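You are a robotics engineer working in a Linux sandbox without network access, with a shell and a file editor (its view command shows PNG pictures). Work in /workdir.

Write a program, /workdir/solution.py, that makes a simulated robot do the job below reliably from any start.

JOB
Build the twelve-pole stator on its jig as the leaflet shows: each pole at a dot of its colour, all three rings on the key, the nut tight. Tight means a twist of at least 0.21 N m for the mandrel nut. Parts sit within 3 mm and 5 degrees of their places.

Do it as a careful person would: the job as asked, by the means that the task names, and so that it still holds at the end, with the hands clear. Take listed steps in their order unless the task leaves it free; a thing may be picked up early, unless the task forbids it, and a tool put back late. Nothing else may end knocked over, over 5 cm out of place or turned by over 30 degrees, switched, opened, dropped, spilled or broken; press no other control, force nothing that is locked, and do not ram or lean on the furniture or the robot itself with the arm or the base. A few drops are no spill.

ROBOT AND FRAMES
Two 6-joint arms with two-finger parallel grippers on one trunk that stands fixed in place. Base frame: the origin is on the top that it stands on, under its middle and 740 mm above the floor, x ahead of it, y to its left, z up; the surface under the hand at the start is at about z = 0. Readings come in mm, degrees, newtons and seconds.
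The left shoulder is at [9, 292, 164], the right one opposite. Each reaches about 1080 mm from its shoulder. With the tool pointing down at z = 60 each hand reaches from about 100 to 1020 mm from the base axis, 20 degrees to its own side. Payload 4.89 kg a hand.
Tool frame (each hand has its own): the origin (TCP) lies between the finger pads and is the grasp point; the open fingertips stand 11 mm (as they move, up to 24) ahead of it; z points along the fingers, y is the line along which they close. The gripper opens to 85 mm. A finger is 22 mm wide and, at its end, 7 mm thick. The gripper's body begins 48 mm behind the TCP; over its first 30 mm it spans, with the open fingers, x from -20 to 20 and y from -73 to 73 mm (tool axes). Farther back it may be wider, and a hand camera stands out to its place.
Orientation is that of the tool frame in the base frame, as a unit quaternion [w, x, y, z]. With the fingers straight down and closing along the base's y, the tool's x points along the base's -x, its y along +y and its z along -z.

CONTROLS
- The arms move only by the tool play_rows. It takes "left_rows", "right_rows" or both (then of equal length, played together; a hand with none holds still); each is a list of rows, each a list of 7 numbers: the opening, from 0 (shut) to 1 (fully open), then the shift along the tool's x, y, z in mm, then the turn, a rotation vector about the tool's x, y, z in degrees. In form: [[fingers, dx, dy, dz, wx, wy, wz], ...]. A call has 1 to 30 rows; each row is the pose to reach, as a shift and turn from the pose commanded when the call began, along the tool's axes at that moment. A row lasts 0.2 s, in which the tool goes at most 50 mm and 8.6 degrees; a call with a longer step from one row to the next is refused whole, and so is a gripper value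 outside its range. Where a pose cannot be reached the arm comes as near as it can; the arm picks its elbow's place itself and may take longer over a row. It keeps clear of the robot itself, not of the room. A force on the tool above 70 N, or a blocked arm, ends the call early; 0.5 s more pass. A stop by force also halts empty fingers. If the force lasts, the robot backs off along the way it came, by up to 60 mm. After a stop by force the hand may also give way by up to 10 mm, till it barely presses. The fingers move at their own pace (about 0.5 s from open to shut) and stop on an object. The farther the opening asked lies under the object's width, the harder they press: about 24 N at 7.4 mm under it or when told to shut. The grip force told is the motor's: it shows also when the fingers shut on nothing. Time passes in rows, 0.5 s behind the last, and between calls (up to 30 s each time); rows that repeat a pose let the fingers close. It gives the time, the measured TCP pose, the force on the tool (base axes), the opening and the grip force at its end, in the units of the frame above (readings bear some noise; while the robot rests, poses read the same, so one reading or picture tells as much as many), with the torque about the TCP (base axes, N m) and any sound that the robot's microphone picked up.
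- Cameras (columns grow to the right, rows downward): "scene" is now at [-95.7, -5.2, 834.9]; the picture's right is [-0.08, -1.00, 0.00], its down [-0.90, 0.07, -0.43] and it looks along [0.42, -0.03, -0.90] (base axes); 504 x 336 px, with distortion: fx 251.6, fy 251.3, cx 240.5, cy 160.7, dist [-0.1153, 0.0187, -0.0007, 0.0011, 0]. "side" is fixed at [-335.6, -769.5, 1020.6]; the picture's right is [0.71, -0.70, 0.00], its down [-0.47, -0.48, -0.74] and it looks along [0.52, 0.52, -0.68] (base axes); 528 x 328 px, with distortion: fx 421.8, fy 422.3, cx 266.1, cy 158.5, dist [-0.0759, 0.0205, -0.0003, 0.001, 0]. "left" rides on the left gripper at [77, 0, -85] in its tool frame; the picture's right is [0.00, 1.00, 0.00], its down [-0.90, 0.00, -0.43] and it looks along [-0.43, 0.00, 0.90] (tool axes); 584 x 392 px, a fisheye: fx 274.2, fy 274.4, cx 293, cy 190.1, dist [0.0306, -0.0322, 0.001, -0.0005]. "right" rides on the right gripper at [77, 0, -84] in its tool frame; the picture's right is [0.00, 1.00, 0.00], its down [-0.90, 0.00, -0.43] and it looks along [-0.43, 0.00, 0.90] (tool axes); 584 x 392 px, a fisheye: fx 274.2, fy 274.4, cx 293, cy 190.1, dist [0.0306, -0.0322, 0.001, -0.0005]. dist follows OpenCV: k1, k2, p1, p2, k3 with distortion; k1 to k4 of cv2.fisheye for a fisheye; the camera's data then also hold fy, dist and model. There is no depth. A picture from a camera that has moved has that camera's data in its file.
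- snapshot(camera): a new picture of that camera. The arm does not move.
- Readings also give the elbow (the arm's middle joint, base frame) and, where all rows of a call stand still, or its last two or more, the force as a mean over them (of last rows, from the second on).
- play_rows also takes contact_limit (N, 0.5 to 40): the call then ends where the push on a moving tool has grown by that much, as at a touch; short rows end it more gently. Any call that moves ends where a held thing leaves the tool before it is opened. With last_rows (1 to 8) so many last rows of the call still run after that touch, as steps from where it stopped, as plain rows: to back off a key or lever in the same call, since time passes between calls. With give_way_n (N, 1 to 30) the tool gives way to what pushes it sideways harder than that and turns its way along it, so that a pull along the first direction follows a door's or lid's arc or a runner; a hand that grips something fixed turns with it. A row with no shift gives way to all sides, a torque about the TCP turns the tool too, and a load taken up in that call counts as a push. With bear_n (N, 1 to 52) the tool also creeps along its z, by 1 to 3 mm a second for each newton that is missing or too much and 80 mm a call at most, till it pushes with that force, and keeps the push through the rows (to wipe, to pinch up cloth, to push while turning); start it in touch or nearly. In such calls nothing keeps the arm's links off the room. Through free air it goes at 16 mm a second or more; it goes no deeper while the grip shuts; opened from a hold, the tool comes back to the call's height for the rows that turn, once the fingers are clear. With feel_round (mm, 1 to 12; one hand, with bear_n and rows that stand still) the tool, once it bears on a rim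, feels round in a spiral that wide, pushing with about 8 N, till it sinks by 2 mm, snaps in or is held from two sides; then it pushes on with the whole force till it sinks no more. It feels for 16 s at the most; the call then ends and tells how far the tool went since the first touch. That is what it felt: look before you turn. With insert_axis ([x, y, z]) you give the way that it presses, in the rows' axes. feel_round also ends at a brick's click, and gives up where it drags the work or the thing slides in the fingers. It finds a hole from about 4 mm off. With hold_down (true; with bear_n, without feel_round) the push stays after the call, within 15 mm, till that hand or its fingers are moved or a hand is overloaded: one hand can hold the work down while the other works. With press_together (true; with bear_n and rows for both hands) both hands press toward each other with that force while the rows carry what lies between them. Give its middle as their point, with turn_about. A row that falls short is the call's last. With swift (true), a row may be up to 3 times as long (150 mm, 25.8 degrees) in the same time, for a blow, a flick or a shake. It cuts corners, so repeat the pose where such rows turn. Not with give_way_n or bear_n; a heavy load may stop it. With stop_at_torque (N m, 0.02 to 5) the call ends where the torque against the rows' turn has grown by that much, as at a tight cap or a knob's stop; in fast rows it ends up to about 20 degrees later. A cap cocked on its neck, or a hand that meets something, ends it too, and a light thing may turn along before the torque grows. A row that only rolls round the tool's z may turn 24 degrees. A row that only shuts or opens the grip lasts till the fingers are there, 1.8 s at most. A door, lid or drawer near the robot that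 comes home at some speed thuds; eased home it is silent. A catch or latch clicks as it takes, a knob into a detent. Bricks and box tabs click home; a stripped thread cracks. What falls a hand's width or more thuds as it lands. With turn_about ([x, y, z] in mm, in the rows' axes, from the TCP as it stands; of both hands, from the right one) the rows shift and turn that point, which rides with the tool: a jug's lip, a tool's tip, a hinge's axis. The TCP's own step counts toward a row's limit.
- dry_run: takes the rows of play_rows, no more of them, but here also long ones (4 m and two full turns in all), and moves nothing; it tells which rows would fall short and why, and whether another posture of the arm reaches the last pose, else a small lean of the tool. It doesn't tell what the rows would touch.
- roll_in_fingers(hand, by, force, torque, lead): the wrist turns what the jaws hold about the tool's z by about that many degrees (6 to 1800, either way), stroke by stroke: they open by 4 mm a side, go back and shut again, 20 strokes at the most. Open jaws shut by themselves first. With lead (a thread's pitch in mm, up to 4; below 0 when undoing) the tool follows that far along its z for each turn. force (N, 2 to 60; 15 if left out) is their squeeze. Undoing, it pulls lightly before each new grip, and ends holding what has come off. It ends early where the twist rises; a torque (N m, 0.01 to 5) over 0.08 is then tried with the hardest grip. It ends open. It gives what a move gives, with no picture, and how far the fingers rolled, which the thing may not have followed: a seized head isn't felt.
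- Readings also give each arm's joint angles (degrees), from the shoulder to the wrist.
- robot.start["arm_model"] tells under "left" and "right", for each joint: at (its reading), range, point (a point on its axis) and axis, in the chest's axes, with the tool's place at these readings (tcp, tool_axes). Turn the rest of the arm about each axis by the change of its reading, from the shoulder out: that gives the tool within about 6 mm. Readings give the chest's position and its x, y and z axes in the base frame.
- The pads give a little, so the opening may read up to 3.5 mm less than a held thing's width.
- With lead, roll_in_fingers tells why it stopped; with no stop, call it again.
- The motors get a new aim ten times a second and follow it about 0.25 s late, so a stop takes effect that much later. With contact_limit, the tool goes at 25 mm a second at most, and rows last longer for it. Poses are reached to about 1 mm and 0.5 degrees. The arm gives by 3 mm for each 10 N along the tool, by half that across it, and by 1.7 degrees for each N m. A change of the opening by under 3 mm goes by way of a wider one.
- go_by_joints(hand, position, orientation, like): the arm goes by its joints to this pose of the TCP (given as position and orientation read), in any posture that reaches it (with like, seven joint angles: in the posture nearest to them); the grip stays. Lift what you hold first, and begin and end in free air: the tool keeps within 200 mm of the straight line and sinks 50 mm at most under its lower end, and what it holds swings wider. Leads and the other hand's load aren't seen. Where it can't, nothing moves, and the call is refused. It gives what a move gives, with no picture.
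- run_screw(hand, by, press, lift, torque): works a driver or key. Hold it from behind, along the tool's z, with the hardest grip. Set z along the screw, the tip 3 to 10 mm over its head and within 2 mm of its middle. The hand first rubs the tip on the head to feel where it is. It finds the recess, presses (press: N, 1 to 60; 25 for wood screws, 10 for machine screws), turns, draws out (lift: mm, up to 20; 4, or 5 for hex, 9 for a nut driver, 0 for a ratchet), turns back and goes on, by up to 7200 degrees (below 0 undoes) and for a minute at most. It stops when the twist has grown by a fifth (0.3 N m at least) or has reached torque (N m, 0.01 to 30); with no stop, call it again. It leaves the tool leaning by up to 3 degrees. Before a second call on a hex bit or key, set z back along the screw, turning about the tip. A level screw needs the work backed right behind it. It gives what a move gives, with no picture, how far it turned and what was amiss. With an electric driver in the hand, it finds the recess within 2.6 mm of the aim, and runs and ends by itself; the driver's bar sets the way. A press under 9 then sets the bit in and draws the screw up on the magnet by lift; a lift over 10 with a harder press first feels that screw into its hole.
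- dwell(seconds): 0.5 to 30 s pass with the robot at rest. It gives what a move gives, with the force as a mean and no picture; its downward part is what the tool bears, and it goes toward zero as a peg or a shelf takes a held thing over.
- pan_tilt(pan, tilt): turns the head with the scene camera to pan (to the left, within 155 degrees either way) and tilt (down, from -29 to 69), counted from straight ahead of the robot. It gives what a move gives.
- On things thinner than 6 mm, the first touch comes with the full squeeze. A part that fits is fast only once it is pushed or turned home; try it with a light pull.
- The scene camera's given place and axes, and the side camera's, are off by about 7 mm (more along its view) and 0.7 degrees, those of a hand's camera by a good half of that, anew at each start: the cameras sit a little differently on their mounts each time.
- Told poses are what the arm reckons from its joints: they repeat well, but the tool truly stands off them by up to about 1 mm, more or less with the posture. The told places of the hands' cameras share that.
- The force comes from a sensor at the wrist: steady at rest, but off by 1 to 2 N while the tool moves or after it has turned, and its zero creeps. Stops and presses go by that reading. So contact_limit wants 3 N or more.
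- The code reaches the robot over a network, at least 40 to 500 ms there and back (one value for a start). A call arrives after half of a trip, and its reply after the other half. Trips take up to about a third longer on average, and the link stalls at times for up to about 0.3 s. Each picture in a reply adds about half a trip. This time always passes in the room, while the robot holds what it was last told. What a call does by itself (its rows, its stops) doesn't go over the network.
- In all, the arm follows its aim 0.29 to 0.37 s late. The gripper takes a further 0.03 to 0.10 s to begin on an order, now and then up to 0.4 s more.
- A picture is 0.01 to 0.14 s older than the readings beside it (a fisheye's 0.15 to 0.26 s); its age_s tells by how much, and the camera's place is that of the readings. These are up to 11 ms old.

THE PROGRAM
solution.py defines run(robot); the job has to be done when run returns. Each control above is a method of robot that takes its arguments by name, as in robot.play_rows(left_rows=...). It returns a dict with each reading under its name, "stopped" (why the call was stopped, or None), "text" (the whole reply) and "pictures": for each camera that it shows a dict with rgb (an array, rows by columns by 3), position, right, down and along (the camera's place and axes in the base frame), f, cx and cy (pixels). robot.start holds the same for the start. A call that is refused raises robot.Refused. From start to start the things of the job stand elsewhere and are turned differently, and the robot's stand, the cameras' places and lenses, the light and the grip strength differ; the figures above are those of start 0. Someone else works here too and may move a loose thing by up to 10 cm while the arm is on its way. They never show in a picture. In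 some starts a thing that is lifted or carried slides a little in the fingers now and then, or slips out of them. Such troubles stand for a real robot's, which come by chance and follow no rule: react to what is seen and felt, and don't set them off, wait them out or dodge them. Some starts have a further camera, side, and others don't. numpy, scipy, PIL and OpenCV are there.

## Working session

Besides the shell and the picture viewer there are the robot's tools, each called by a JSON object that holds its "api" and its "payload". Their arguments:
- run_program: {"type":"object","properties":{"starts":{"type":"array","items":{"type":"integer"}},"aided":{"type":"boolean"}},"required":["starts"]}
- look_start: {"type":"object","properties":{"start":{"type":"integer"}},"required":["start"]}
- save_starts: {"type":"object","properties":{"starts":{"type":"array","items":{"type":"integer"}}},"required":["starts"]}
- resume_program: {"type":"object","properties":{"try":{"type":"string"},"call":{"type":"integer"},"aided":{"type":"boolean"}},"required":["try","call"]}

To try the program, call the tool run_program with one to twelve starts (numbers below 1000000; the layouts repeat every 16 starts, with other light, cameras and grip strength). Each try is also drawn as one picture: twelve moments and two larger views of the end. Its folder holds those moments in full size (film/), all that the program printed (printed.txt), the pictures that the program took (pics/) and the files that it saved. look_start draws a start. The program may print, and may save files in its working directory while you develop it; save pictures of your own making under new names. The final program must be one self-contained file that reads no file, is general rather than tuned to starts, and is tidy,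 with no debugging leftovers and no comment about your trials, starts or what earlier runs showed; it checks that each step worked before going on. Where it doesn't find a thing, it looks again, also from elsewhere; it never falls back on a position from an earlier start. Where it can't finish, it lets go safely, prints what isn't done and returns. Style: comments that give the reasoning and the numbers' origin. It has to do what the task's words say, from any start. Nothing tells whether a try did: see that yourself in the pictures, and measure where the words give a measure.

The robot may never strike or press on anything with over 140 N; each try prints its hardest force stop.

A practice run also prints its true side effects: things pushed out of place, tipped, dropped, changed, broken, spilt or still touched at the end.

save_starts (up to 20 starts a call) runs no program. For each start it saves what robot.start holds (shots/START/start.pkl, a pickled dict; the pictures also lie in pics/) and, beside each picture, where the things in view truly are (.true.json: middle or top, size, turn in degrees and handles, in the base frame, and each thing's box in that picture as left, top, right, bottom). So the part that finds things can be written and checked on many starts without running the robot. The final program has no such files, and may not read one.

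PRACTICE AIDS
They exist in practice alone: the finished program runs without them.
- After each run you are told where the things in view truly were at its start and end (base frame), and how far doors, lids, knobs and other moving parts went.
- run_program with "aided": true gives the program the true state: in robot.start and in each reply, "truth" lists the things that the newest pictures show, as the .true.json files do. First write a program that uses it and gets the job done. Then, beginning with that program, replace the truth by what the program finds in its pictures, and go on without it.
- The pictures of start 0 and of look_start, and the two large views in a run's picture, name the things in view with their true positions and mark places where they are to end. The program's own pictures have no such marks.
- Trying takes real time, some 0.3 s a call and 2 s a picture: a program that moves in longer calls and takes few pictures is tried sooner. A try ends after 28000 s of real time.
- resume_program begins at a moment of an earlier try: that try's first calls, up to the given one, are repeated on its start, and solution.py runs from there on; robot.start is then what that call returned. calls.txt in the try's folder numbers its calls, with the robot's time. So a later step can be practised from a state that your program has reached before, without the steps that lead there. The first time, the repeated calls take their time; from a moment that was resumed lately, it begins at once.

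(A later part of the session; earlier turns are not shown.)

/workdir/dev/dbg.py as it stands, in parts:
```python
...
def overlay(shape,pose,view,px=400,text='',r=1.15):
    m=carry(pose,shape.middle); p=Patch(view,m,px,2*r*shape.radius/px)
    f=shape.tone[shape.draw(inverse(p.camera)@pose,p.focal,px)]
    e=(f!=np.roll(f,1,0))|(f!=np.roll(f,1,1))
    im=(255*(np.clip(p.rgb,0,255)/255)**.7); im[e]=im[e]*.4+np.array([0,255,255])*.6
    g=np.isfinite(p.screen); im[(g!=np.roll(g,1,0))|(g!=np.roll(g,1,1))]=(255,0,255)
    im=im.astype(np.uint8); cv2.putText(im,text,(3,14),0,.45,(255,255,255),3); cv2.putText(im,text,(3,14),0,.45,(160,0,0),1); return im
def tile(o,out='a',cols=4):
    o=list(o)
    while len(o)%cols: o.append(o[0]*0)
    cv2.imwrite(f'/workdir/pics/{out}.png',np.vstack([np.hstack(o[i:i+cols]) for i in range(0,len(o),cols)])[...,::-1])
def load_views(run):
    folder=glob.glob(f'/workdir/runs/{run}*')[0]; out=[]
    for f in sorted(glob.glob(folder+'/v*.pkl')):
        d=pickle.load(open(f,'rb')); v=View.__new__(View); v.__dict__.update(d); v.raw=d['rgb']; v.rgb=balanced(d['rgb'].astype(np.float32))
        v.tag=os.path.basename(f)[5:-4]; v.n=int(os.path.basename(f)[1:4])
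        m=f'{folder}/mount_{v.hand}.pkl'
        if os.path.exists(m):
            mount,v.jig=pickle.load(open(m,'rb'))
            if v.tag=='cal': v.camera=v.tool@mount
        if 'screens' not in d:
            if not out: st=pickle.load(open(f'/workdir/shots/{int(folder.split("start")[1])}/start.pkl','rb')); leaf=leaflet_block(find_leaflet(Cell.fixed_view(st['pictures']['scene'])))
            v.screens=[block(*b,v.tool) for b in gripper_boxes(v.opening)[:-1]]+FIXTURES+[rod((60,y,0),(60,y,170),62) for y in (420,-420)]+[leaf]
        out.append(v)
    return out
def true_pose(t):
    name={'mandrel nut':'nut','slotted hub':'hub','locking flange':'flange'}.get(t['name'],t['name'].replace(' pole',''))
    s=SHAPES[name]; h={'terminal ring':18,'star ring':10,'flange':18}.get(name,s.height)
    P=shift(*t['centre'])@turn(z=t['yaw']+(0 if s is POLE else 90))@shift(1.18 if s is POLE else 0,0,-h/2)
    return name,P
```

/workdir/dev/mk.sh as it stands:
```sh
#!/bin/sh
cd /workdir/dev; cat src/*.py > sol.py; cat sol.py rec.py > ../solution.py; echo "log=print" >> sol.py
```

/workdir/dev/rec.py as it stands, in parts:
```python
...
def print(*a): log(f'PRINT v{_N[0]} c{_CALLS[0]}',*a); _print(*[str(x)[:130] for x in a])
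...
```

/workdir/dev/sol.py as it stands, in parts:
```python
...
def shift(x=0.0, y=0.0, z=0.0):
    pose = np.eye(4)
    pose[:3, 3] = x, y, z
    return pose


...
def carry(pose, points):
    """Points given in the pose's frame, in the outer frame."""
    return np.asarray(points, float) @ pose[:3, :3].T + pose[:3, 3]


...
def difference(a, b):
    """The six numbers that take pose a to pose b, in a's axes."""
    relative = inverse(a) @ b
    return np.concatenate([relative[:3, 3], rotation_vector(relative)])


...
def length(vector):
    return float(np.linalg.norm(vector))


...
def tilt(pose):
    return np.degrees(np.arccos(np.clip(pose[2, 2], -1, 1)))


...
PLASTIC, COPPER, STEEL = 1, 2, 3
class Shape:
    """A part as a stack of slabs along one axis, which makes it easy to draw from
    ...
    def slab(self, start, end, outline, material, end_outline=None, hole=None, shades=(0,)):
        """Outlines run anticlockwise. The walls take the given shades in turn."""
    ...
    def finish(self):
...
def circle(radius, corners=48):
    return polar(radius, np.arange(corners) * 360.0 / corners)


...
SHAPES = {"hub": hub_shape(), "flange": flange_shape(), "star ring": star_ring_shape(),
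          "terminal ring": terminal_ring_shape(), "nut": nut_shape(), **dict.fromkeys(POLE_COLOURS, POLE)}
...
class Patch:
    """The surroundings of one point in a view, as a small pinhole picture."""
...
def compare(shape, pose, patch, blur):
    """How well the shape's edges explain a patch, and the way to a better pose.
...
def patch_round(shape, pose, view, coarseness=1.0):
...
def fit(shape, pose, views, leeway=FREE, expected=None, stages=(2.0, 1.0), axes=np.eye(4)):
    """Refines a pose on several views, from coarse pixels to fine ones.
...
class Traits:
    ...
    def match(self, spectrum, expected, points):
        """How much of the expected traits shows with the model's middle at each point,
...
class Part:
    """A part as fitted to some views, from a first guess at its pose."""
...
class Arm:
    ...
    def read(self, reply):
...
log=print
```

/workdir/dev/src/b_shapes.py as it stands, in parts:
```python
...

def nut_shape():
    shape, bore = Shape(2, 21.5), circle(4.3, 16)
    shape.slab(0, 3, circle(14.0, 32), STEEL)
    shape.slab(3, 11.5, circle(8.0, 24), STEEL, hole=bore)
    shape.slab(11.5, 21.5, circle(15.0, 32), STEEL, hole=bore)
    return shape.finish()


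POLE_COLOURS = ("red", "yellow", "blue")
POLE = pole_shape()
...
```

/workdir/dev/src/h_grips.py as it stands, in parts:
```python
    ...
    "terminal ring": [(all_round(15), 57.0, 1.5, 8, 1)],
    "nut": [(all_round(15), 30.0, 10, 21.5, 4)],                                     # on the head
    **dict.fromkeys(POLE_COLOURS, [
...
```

```bash
cd /workdir; for r in 012_start7 012_start9; do grep -B1 -A2 "  press" runs/$r/log.txt | grep -v "sight\|^--" | sed 's/  */ /g; s/placed \[.*\] \(-*[0-9]*\) true.*\] /\1 /; s/lower False//' | paste - - -; done
```

```text
  21.2 [-0.41 0.36 0.24 -0.23 0.11 -0.14] [ 0.83 0.7 -0.51] 20.8	 press -0.8 [-0.1 -0.46 6.83]	 15 y15.0 t0
  20.9 [-0.43 0.16 -0.39 0.02 0.16 -0.19] [-0.83 0.07 -0.5 ] 20.8	 press -0.8 [-1.02 1.5 5.5 ]	 -165 y-160.0 t0
  21.7 [ 0.31 -0.72 0.14 -0.36 -0.07 0.01] [ 0.23 1.04 -0.04] 20.8	 press -0.8 [-0.41 -0.51 6.58]	 -75 y-75.0 t0
  21.4 [ 0.04 0.57 -0.26 0.03 0.23 0.13] [ 0.5 0.25 -0.88] 20.8	 press -0.8 [-1.02 -1.02 9. ]	 105 y108.0 t0
  21.7 [ 0.53 -0.05 -0.56 -0.04 0.11 0.29] [ 0.51 0.44 -1.14] 20.8	 press -1.0 [-1.36 -2.49 9.16]	 -135 y-135.0 t0
  21.3 [-0.12 0.09 -0.39 0.09 0.21 0.08] [-0.2 0.18 -0.3 ] 20.8	 press -0.8 [-1.52 1.93 8.35]	 135 y137.0 t0
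  21.1 [ 0.45 0.02 -0.36 0.11 0.04 0.04] [ 0.33 -0.4 -0.08] 20.8	 press -0.9 [-3.05 -2.61 8.96]	 45 y45.0 t0
  21.3 [ 0.35 0.39 -0.29 0.11 -0.04 -0.02] [ 0.07 -0.16 -0.82] 20.8	 press -0.9 [0.1 1.63 7.08]	 -45 y-45.0 t0
  21.3 [ 0.06 -0.06 -0.99 -0.07 -0.09 -0.01] [ 0.18 0.13 -1.25] 20.8	 press -0.8 [-1.7 1.8 8.57]	 165 y171.0 t0
  21.8 [ 0.24 0.15 -0.76 0.11 0.02 0.01] [ 0.1 0.4 -0.7] 20.8	 press -0.9 [-1.52 0.95 9.19]	 -105 y-105.0 t0
  21.8 [ 0.32 0.31 -0.66 -0.07 -0.09 -0.05] [-0.66 -0.04 -0.48] 20.8	 press -0.9 [-1.94 -1.58 8.9 ]	 -15 y-19.0 t0
  21.6 [-0.11 0.42 -1.06 0.02 -0.11 -0.11] [ 0.01 0.77 -1.23] 20.8	 press -0.8 [-2.17 -1.62 9.52]	 75 y74.0 t0
  20.6 [ 0.06 -0.03 0.32 -0.08 0.24 0.01] [ 0. 0.06 -0.57] 20.8	 press -1.9 [-0.4 1.85 3.03]	 -75 y-75.0 t1
  20.7 [-0.11 -0.02 0.32 0.02 0.16 -0.15] [ 0.89 -0.12 -0.42] 20.8	 press -1.1 [-0.65 0.72 4.89]	 15 y14.0 t0
  21.0 [ 0.14 -0.37 -0.19 -0.09 -0.07 -0.06] [-0.09 -0.21 -0.42] 20.8	 press -0.8 [-1.28 -1.17 6.47]	 -165 y-166.0 t0
  20.3 [-0.95 -0.19 0.72 0.03 0.23 -0.12] [-0.35 0.08 -0.53] 20.8	 press -1.1 [-0.35 0.97 5.48]	 105 y105.0 t0
  20.4 [ 0.25 0.75 0.53 -0.11 -0.04 -0.12] [-0.1 0.9 -0.21] 20.8	 press -0.9 [-0.96 0.58 4.83]	 -135 y-135.0 t0
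  20.8 [-0.48 0.27 -0.18 -0.21 0.09 0.09] [-0.04 0.23 -0.83] 20.8	 press -1.2 [ 0.21 -0.46 5.42]	 135 y135.0 t0
  20.9 [ 0.36 0.11 -0.08 0.26 0.02 0.09] [-0.17 0.02 -0.29] 20.8	 press -1.0 [-0.52 0.86 5.5 ]	 -45 y-45.0 t0
  21.1 [ 0.33 0.07 0.12 0. -0. -0.08] [-0.15 -0.11 -0.64] 20.8	 press -1.0 [-1.18 0.67 5.96]	 45 y45.0 t0
  20.7 [ 0.26 0.3 -0.28 -0. -0. 0.11] [ 0.04 -0.15 -0.76] 20.8	 press -0.8 [-3.15 1.72 8.8 ]	 165 y165.0 t0
  21.7 [0.39 0.58 0.11 0.1 0.13 0.01] [-0.44 0.04 -0.8 ] 20.8	 press -0.6 [-1.28 -1.94 5.78]	 75 y75.0 t0
  21.3 [ 0.15 1.08 -0.13 0.34 0.05 -0. ] [0.6 0.1 0. ] 20.8	 press -0.7 [-0.35 1.06 5.92]	 -105 y-106.0 t0
  22.0 [ 0.56 0.37 0.12 -0.07 -0.09 -0.06] [-0.07 0.24 -0.3 ] 20.8	 press -1.0 [-0.73 0.67 5.63]	 -15 y-20.0 t0
```

```bash
cd /workdir/dev; cat opt_pole.py | head -50; cat > n1.py <<'E'
from dbg import *
import re
def nutsets():
    for run in ('012_start9','012_start3','012_start7','015_start1/','015_start12'):
        V={v.n:v for v in load_views(run.rstrip('/'))} if run!='015_start1/' else {v.n:v for v in load_views('015_start1')}
        for l in open(f'../runs/{run}/log.txt'):
            m=re.match(r'INSPECT v(\d+).* nut \[(.*?)\]',l)
            if m: n=int(m.group(1)); yield run,np.array(m.group(2).split(),float),[V[n-2],V[n-1]]
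if __name__=='__main__':
  o=[]
  for run,p,vs in nutsets():
    f=Part('nut',shift(p[0],p[1],0),vs,(20,20,1,.01,.01,1)); print(run,f.middle,f.score)
    for v in vs[:1]:
        o.append(overlay(f.shape,f.pose,v,300)); P=Patch(v,f.middle,300,2*1.15*f.shape.radius/300); o.append((255*(np.clip(P.rgb,0,255)/255)**.5).astype(np.uint8))
  tile(o)
E
sed -i "s|folder=glob.glob(f'/workdir/runs/{run}\*')\[0\]|folder=sorted(glob.glob(f'/workdir/runs/{run}*'))[0]|" dbg.py; OMP_NUM_THREADS=1 python3 n1.py
```

```text
from d3 import *
from multiprocessing import Pool
P0=dict(H=42,wi=6.7,wo=11.45,xo=10.4,xi=8.5,ci=5.7,co=10.2,ct=34.9,cb=1,ri=4.2,ro=4.2,sw=2.8,st=36,s0=7,s1=26.6,sh=12.55,sx=14.2,sx0=12.6,dx=16.1,d0=3.5,d1=2.0)
def make(p):
    g=type('g',(),p)
    def dovetail(half): return mirrored([[half - 1.5, g.s0], [half, g.s0+3], [half, g.s1]])
    def coil(half,r):
        return mirrored([[half - r, g.cb], [half - .3*r, g.cb+.3*r], [half, g.cb+r],[half, g.ct-r], [half - .3*r, g.ct-.3*r], [half - r, g.ct]])
    shape = Shape(0, 42.0)
    shape.slab(-g.dx, -g.xo, dovetail(g.d0), STEEL, dovetail(g.d1), shades=(0, 0, 1))
    shape.slab(-g.xo, -g.xi, oblong(g.wi, 0, g.H), PLASTIC, shades=(0, 1))
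    shape.slab(-g.xi, g.xi, coil(g.ci,g.ri), COPPER, coil(g.co,g.ro))
    shape.slab(-g.xi, g.xi, oblong(g.sw, min(g.ct,g.st-.1), g.st), PLASTIC,shades=(0,1))
    shape.slab(g.xi, g.xo, oblong(g.wo, 0, g.H), PLASTIC, shades=(0, 1))
    shape.slab(g.xo, g.sx0, oblong(g.sh, g.s0, g.s1), STEEL, shades=(0, 1))
    shape.slab(g.sx0, g.sx, oblong(g.sh, g.s0, g.s1), STEEL, oblong(4.2, g.s0, g.s1), shades=(0, 1))
    return shape.finish()
D=[]
for run in ('007_start0','007_start2','007_start4','007_start10','007_start13','007_start8','007_start11'):
    for n,P,g,t in pairs(run):
        if n in POLE_COLOURS and not t['tilt'] and len(g)==2: D.append((P,g))
L=(20,20,.2,.01,.01,20)
def job(a):
    p,i,Q=a; s=make(p); P,g=D[i]; Q=fit(s,Q,g,L,P,stages=(1.0,))[0]
    ps=[patch_round(POLE,Q,v) for v in g]
    f=lambda q: sum(compare(make(q),Q,x,1.0)[0].sum() for x in ps)
    return Q,f(p),[[f({**p,k:p[k]+d}) for d in(-.4,.4)] for k in p]
if __name__=='__main__':
    p=dict(P0); Qs=[d[0] for d in D]
    with Pool(2) as pool:
        for it in range(5):
            r=pool.map(job,[(p,i,Qs[i]) for i in range(len(D))]); Qs=[x[0] for x in r]; f0=np.mean([x[1] for x in r]); F=np.mean([x[2] for x in r],0)-f0
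            for k,(a,b) in zip(list(p),F): p[k]+=float(np.clip(.8*.4*(b-a)/2/max(-(a+b),.1),-.5,.5))
            print(round(f0,2),{k:round(v,2) for k,v in p.items()},flush=True)
012_start9 [ 427.49 -370.03   10.2 ] 1.2640422582626343
012_start3 [ 460.76 -393.21    9.34] 1.432442545890808
012_start7 [ 538.51 -316.48   10.37] 1.2813642024993896
015_start1/ [ 468.05 -359.16   10.34] 1.0921415090560913
015_start12 [ 436.43 -324.12   10.55] 1.2086656093597412
015_start12 [ 435.87 -263.13   10.44] 1.0993144512176514
```

View /workdir/pics/a.png

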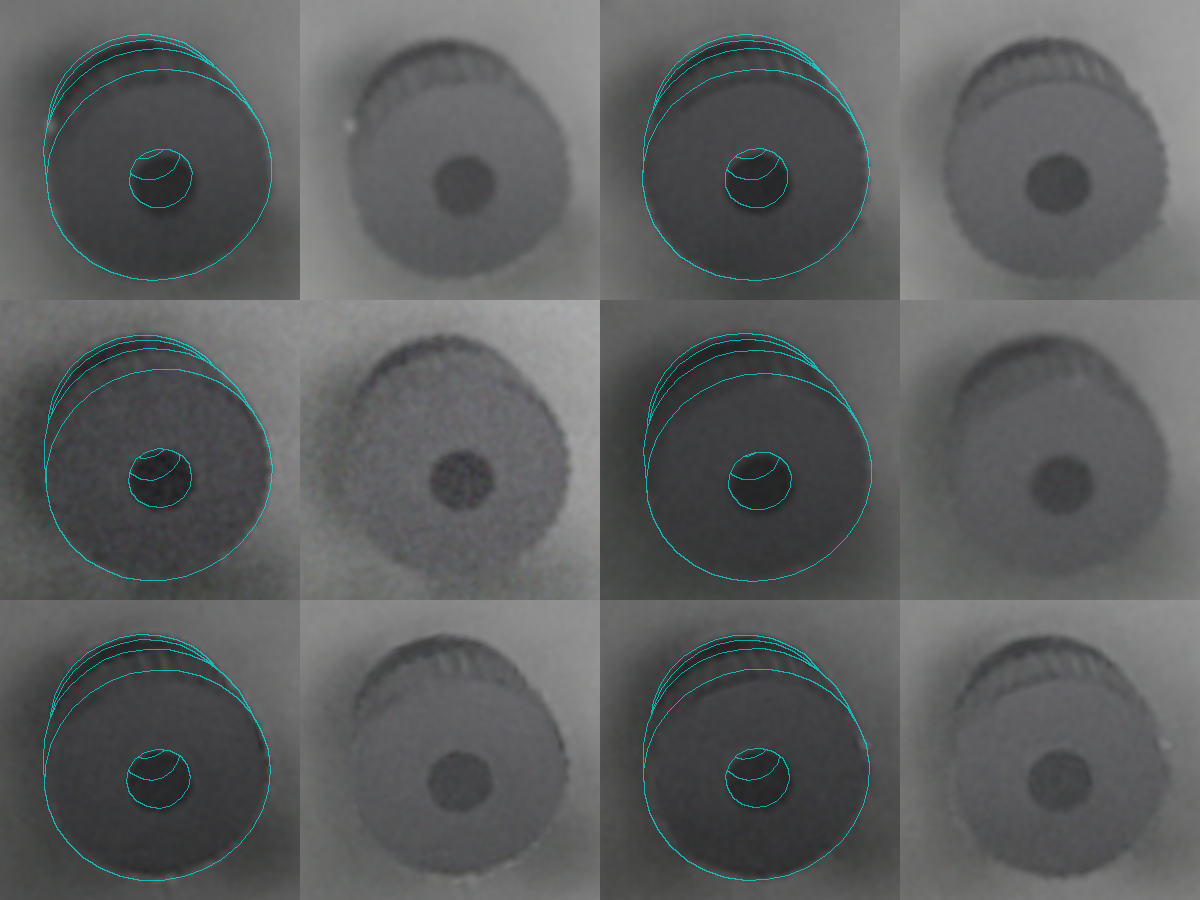

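```bash
cd /workdir/dev; cat > n2.py <<'E'
from n1 import *
from multiprocessing import Pool
P0=dict(H=23.5,R=14.8,h0=12,rb=14,hb=3,b=4)
def make(p):
    g=type('g',(),p); s=Shape(2,23.5)
    s.slab(0,g.hb,circle(g.rb,32),STEEL); s.slab(g.hb,g.h0,circle(8,24),STEEL); s.slab(g.h0,g.H,circle(g.R,32),STEEL); s.slab(g.H,g.H+.1,circle(g.b,16),STEEL)
    return s.finish()
D=[(shift(p[0],p[1],vs[0].jig[2,3]-.3),vs) for _,p,vs in nutsets()]
def job(a):
    p,i,Q=a; s=make(p); P,g=D[i]; Q=fit(s,Q,g,(20,20,.1,.01,.01,.01),P,stages=(1.0,))[0]
    ps=[patch_round(SHAPES['nut'],Q,v) for v in g]
    f=lambda q: sum(compare(make(q),Q,x,1.0)[0].sum() for x in ps)
    F=fit(s,Q,g,(20,20,3,5,5,.01),stages=(1.0,))
    return Q,f(p),[[f({**p,k:p[k]+d}) for d in(-.5,.5)] for k in p],(round(tilt(F[0]),1),round(F[0][2,3],1),round(F[1],2))
p=dict(P0); Qs=[d[0] for d in D]
with Pool(2) as pool:
    for it in range(7):
        r=pool.map(job,[(p,i,Qs[i]) for i in range(len(D))]); Qs=[x[0] for x in r]; f0=np.mean([x[1] for x in r]); F=np.mean([x[2] for x in r],0)-f0
        for k,(a,b) in zip(list(p),F): p[k]+=float(np.clip(.8*.5*(b-a)/2/max(-(a+b),.1),-.5,.5))
        print(round(f0,2),{k:round(v,2) for k,v in p.items()},np.array([x[3] for x in r]).T.tolist() if it%3==0 else '',flush=True)
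E
OMP_NUM_THREADS=1 python3 n2.py
```

```text
65.62 {'H': 23.0, 'R': 14.47, 'h0': 12.5, 'rb': 13.98, 'hb': 2.85, 'b': 4.35} [[0.8, 1.5, 0.8, 1.7, 1.2, 1.3], [-1.7, -2.7, -2.0, -1.7, -1.8, -1.9], [1.22, 1.27, 1.27, 0.98, 1.23, 1.12]]
75.79 {'H': 22.79, 'R': 14.48, 'h0': 12.0, 'rb': 13.84, 'hb': 2.35, 'b': 4.34} 
76.65 {'H': 22.61, 'R': 14.48, 'h0': 11.96, 'rb': 13.88, 'hb': 2.22, 'b': 4.33} 
76.51 {'H': 22.55, 'R': 14.5, 'h0': 11.82, 'rb': 13.9, 'hb': 2.07, 'b': 4.33} [[2.2, 1.5, 0.9, 1.2, 1.1, 1.8], [-0.1, -0.7, -0.2, -0.1, 0.4, -0.0], [1.29, 1.45, 1.23, 1.15, 1.25, 1.08]]
76.6 {'H': 22.48, 'R': 14.51, 'h0': 11.83, 'rb': 13.92, 'hb': 2.18, 'b': 4.34} 
76.66 {'H': 22.44, 'R': 14.52, 'h0': 11.77, 'rb': 13.92, 'hb': 2.14, 'b': 4.35} 
76.6 {'H': 22.39, 'R': 14.52, 'h0': 11.77, 'rb': 13.93, 'hb': 2.23, 'b': 4.35} [[1.8, 1.0, 1.1, 1.4, 0.9, 2.0], [0.0, -0.5, -0.1, 0.0, 0.4, 0.1], [1.27, 1.47, 1.22, 1.15, 1.26, 1.1]]
```

```bash
cd /workdir/dev; python3 - <<'E'
p='src/b_shapes.py'; s=open(p).read()
old=s[s.index("def nut_shape"):s.index("POLE_COLOURS = ")]
new='''def nut_shape():
    shape = Shape(2, 22.5)
    for start, end, radius in ((-0.1, 0, 4.3), (0, 2.2, 13.9), (2.2, 11.8, 8.0), (11.8, 22.5, 14.5), (22.5, 22.6, 4.3)):
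        shape.slab(start, end, circle(radius, 32), STEEL)  # the bore shows as a dark disc at each end
    return shape.finish()


'''
open(p,'w').write(s.replace(old,new))
p='src/h_grips.py'; s=open(p).read()
open(p,'w').write(s.replace("30.0, 10, 21.5, 4)]","29.6, 12, 22.5, 4)]"))
E
sh mk.sh; cat > h1.py <<'E'
from dbg import *
from multiprocessing import Pool
def job(run):
  out=[]
  for v in load_views(run):
    if v.tag!='bring_over': continue
    t=min(v.truth,key=lambda t:length(t['centre']-carry(v.tool,[0,0,25])))
    if length(t['centre']-carry(v.tool,[0,0,25]))>22: continue
    name,P=true_pose(t); row=[]
    for slide in (0,6,11):
        E=shift(z=slide)@P; t0=time.time()
        fs=[Part(name,shift(z=-s)@E,[v],(.15,.15,10,.3,.3,1),stages=(1.5,1.0)) for s in (0,4,8,12)]
        f=max(fs,key=lambda f:f.score*f.edges)
        row+=[f.pose[2,3]-P[2,3]]
    g=Part(name,f.pose,[v],(3,3,.1,10,10,10),stages=(1.0,))
    out.append(f'{run} {v.n} {name[:4]} {np.round(row,1)} {np.array([f.score,f.edges,f.colour])} {difference(f.pose,g.pose).round(1)}')
  return out
with Pool(2) as p:
    for o in p.map(job,['012_start9','012_start3','015_start1','015_start12']): print('\n'.join(o))
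E
OMP_NUM_THREADS=1 python3 h1.py | sed 's/  */ /g; s/_start/_/'
```

```text
012_9 30 hub [-0.3 -0.3 -0.3] [1.46 0.56 1. ] [ 0. -0. -0. -0.1 -0. -0. ]
012_9 35 red [-2.3 -2.2 -2.3] [1.2 0.58 0.92] [-0. 0.3 -0. 0.9 0. 0.3]
012_9 40 red [-1.7 -1.8 -1.6] [0.95 0.51 0.85] [-0.2 0.5 -0. 0.9 0.2 -0.2]
012_9 48 red [-0.6 -0.8 -0.7] [1.7 0.54 0.85] [-0.1 -0.1 -0. -0.9 -0.1 -0.2]
012_9 53 red [-0.7 -0.7 -0.8] [1.37 0.57 0.82] [ 0.1 0.2 -0.1 0.2 -0.1 -0.6]
012_9 58 yell [-1.4 -1.5 -1.5] [1.29 0.59 0.77] [-0.1 0.3 -0. 0.7 0. 0. ]
012_9 63 yell [-0.5 -0.5 -0.5] [1.34 0.64 0.68] [ 0.1 0.1 -0.1 0.1 -0.2 -0.6]
012_9 68 yell [-0.4 -0.3 -0.3] [1.23 0.73 0.93] [-0. -0.2 -0.1 -0.5 -0. 0.1]
012_9 72 yell [-0.2 -0.2 -0.2] [1.31 0.7 0.93] [-0.2 0. -0. 0.1 0.2 0.4]
012_9 77 yell [-2. -2. -2.] [1.1 0.55 0.78] [-0.1 -0.5 0. -0.9 0.2 -0.2]
012_9 82 blue [-1.4 -1.4 -1.4] [1.42 0.68 0.56] [-0.1 0. -0. -0.1 0.2 0.1]
012_9 87 blue [-1.1 -1.1 -1. ] [1.38 0.68 0.71] [-0.3 0.1 -0. 0.2 0.4 0.2]
012_9 91 blue [-0.9 -0.9 -0.9] [1.36 0.73 0.75] [-0.2 0.2 -0. 0.5 0.3 0.6]
012_9 96 blue [-2.3 -2.2 -2.1] [1.29 0.66 0.56] [ 0.2 0.2 0. 0.9 -0.3 -0.5]
012_9 101 blue [-0.5 -0.6 -0.5] [1.09 0.7 0.8 ] [-0.1 -0.1 -0. -0.3 0.1 0.6]
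012_9 106 flan [0.6 0.5 0.5] [1.18 0.63 1. ] [ 0.2 -0. -0.2 0. -0.4 0. ]
012_9 111 star [1. 0.9 0.9] [1.63 0.75 0.94] [-0. -0. 0. 0. 0. -0.]
012_9 116 term [-0. -0.1 -0.1] [1.06 0.62 0.86] [-0.1 -0. 0.1 0.1 0.3 0.2]
012_3 25 hub [-0.4 -0.5 -0.4] [1.73 0.62 1. ] [ 0. -0. -0. -0. -0. -0.]
012_3 30 red [-1.2 -1.2 -0.7] [1.31 0.59 0.79] [ 0.2 0.3 -0.1 0.7 -0.2 -0.8]
012_3 35 red [0.4 0.4 0.5] [1. 0.51 0.85] [ 0.4 0.4 -0. 0.7 -0.8 -1.2]
012_3 43 red [-0.9 -0.8 -0.8] [1.57 0.65 0.72] [-0.1 0.1 -0.1 0.1 0.1 0.1]
012_3 52 red [-1.5 -1.3 -1.4] [1.02 0.54 0.81] [ 0.5 -0.2 -0. -0.6 -0.8 -1. ]
012_3 57 yell [0.5 0.4 0.7] [1.31 0.62 0.75] [ 0.1 0.2 -0.1 0.3 0. -0.6]
012_3 62 yell [-0.9 0.3 0.1] [1.24 0.62 0.69] [ 0. 0.2 -0.1 0.3 -0.1 -0.3]
012_3 67 yell [0.3 0.3 0.4] [1.44 0.67 0.9 ] [ 0. 0.2 -0.1 0.2 -0.2 -0.2]
012_3 72 yell [-0.5 -0.5 -0.5] [1.18 0.53 0.71] [-0.5 0. -0. 0.1 0.7 -0.6]
012_3 77 blue [0.2 0. 0.1] [1.29 0.63 0.42] [ 0.3 0.3 -0.1 0.3 -0.4 -1. ]
012_3 82 blue [-0.3 -0.3 -0.3] [1.3 0.7 0.73] [-0.1 0.1 0. 0.2 0.1 0.3]
012_3 87 blue [-1.1 -1. -1.1] [1.15 0.67 0.66] [ 0.2 0. -0. -0.2 -0.1 -0.4]
012_3 92 blue [-0.8 -0.7 -0.9] [1.24 0.67 0.61] [-0. 0.3 -0. 0.8 0.1 0.3]
012_3 97 flan [0.3 0.3 0.3] [1.02 0.57 1. ] [ 0.2 0.2 -0.1 1. -0.4 -0. ]
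012_3 102 star [0.7 0.6 0.7] [1.51 0.73 0.87] [-0.1 -0. 0.1 0.1 0.2 -0. ]
012_3 107 term [1. 1. 1.1] [0.98 0.59 0.81] [ 0. 0. -0. 0.3 -0.4 -0.1]
015_1 25 hub [0.6 0.6 0.6] [1.39 0.56 1. ] [ 0. -0.1 0.1 -0.1 -0.1 -0. ]
015_1 29 hub [-0.1 -0.1 -0.1] [1.5 0.56 1. ] [-0. 0. 0. 0. 0. -0.]
015_1 34 red [-0.4 -0.5 -0.6] [1.3 0.51 0.87] [ 0.1 0.2 -0. 0.2 -0.3 -0.4]
015_1 39 red [-0.4 -0.5 -0.5] [1.26 0.5 0.83] [ 0. 0.7 -0. 2.2 -0.1 0.1]
015_1 44 red [0.6 0.6 0.6] [0.87 0.52 0.89] [ 0.2 0.4 -0. 0.6 -0.2 -0.1]
015_1 49 red [-0.4 -0.7 -0.7] [1.33 0.51 0.89] [ 0.3 0.5 0. 1.3 -0.4 -0.7]
015_1 54 yell [-1.8 -1.8 -1.8] [1.54 0.65 0.72] [ 0.1 0.1 -0. 0.1 -0.1 -0.6]
015_1 59 yell [-0.4 -0.5 -0.4] [1.15 0.64 0.75] [-0.1 0.1 -0.1 0.2 0.2 0.1]
015_1 64 yell [0.2 0. 0.1] [1.38 0.7 0.89] [ 0. 0.2 -0. 0.4 -0.1 -0.2]
015_1 69 yell [-1.4 -0.2 -0.2] [1.59 0.71 0.77] [-0. 0.3 -0. 1.8 -0.1 -0. ]
015_1 74 blue [-0.2 -0.9 -0.2] [1. 0.65 0.63] [ 0. 0.1 -0. 0.4 0.1 -0.4]
015_1 79 blue [ 0. -0. -0.] [1.11 0.59 0.29] [-0.3 1.1 0. 2.3 0.5 0.7]
015_1 84 blue [-0.6 -0.7 -0.7] [1.27 0.71 0.55] [ 0.3 0.2 -0. 0.1 -0.2 -0.7]
015_1 93 blue [-1.3 -1.3 -1.3] [1.25 0.65 0.52] [ 0.1 0.4 -0. 0.9 -0.1 -0.3]
015_1 98 flan [0.7 0.7 0.6] [0.97 0.56 1. ] [ 0.2 0.1 -0. 0.4 -0.7 -0. ]
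015_1 103 star [0.9 0.9 0.9] [1.36 0.74 0.93] [-0. 0. 0. 0. 0. 0.1]
015_1 108 term [0.9 0.9 0.9] [1. 0.59 0.9 ] [-0.1 0.1 0. 0.1 0.1 -0. ]
015_12 25 hub [-0.2 -0.2 -0.2] [1.85 0.62 1. ] [-0. 0. -0. 0. -0. -0.]
015_12 29 hub [0.4 0.4 0.4] [1.41 0.6 1. ] [-0. -0. -0. -0.1 0. 0.1]
015_12 34 red [-0.8 -0.9 -0.9] [1.08 0.5 0.92] [-0.3 0.3 -0. 0.6 0.4 0.6]
015_12 42 red [-1.4 -1.5 -1.4] [1.3 0.58 0.68] [-0.2 0.3 -0. 0.7 0.3 0.4]
015_12 47 red [-1.4 -1.4 -1.4] [1.74 0.54 0.77] [ 0.1 -0. -0.1 -0.1 -0.1 -0.3]
015_12 52 red [-0.6 -0.7 -0.7] [1.28 0.53 0.73] [-0. -0.1 0. -0.3 0.1 -0.2]
015_12 57 yell [-0.5 -0.5 -0.5] [1.47 0.66 0.7 ] [ 0. 0.1 -0. 0.1 0.1 -0.2]
015_12 62 yell [-1.5 -1.5 -1.5] [1.67 0.68 0.59] [ 0. 0.1 -0. 0.2 -0.1 -0. ]
015_12 67 yell [-1.7 -1.8 -1.7] [1.3 0.55 0.58] [-0.4 0.3 0. 0.9 0.3 1.1]
015_12 72 yell [0.4 0.3 0.3] [1.53 0.76 0.89] [ 0. 0.2 -0. 0.3 -0. -0.2]
015_12 77 blue [-1.5 -1.4 -1.5] [1.37 0.66 0.51] [ 0.4 0.5 -0. 1.2 -0.6 -0.6]
015_12 82 blue [0.4 0.3 0.4] [1.03 0.69 0.58] [ 0. 0.5 -0. 1.4 0.2 -0.4]
015_12 87 blue [0.5 0.5 0.5] [1.23 0.61 0.5 ] [-0. 0.3 -0.1 0.3 0.1 0. ]
015_12 92 blue [-1. -0.9 -0.9] [1.13 0.68 0.48] [-0.5 0.8 -0. 2.5 0.2 1.7]
015_12 97 flan [0.5 0.5 0.5] [0.98 0.55 1. ] [ 0.1 0.2 -0. 1.1 -0.4 0. ]
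015_12 102 star [1. 0.9 1. ] [1.25 0.7 0.82] [-0.1 -0. 0.1 0. 0.1 0.1]
015_12 107 term [0.3 0.4 0.3] [1.01 0.59 0.66] [-0.1 -0. 0.1 0.1 0.1 0.1]
```

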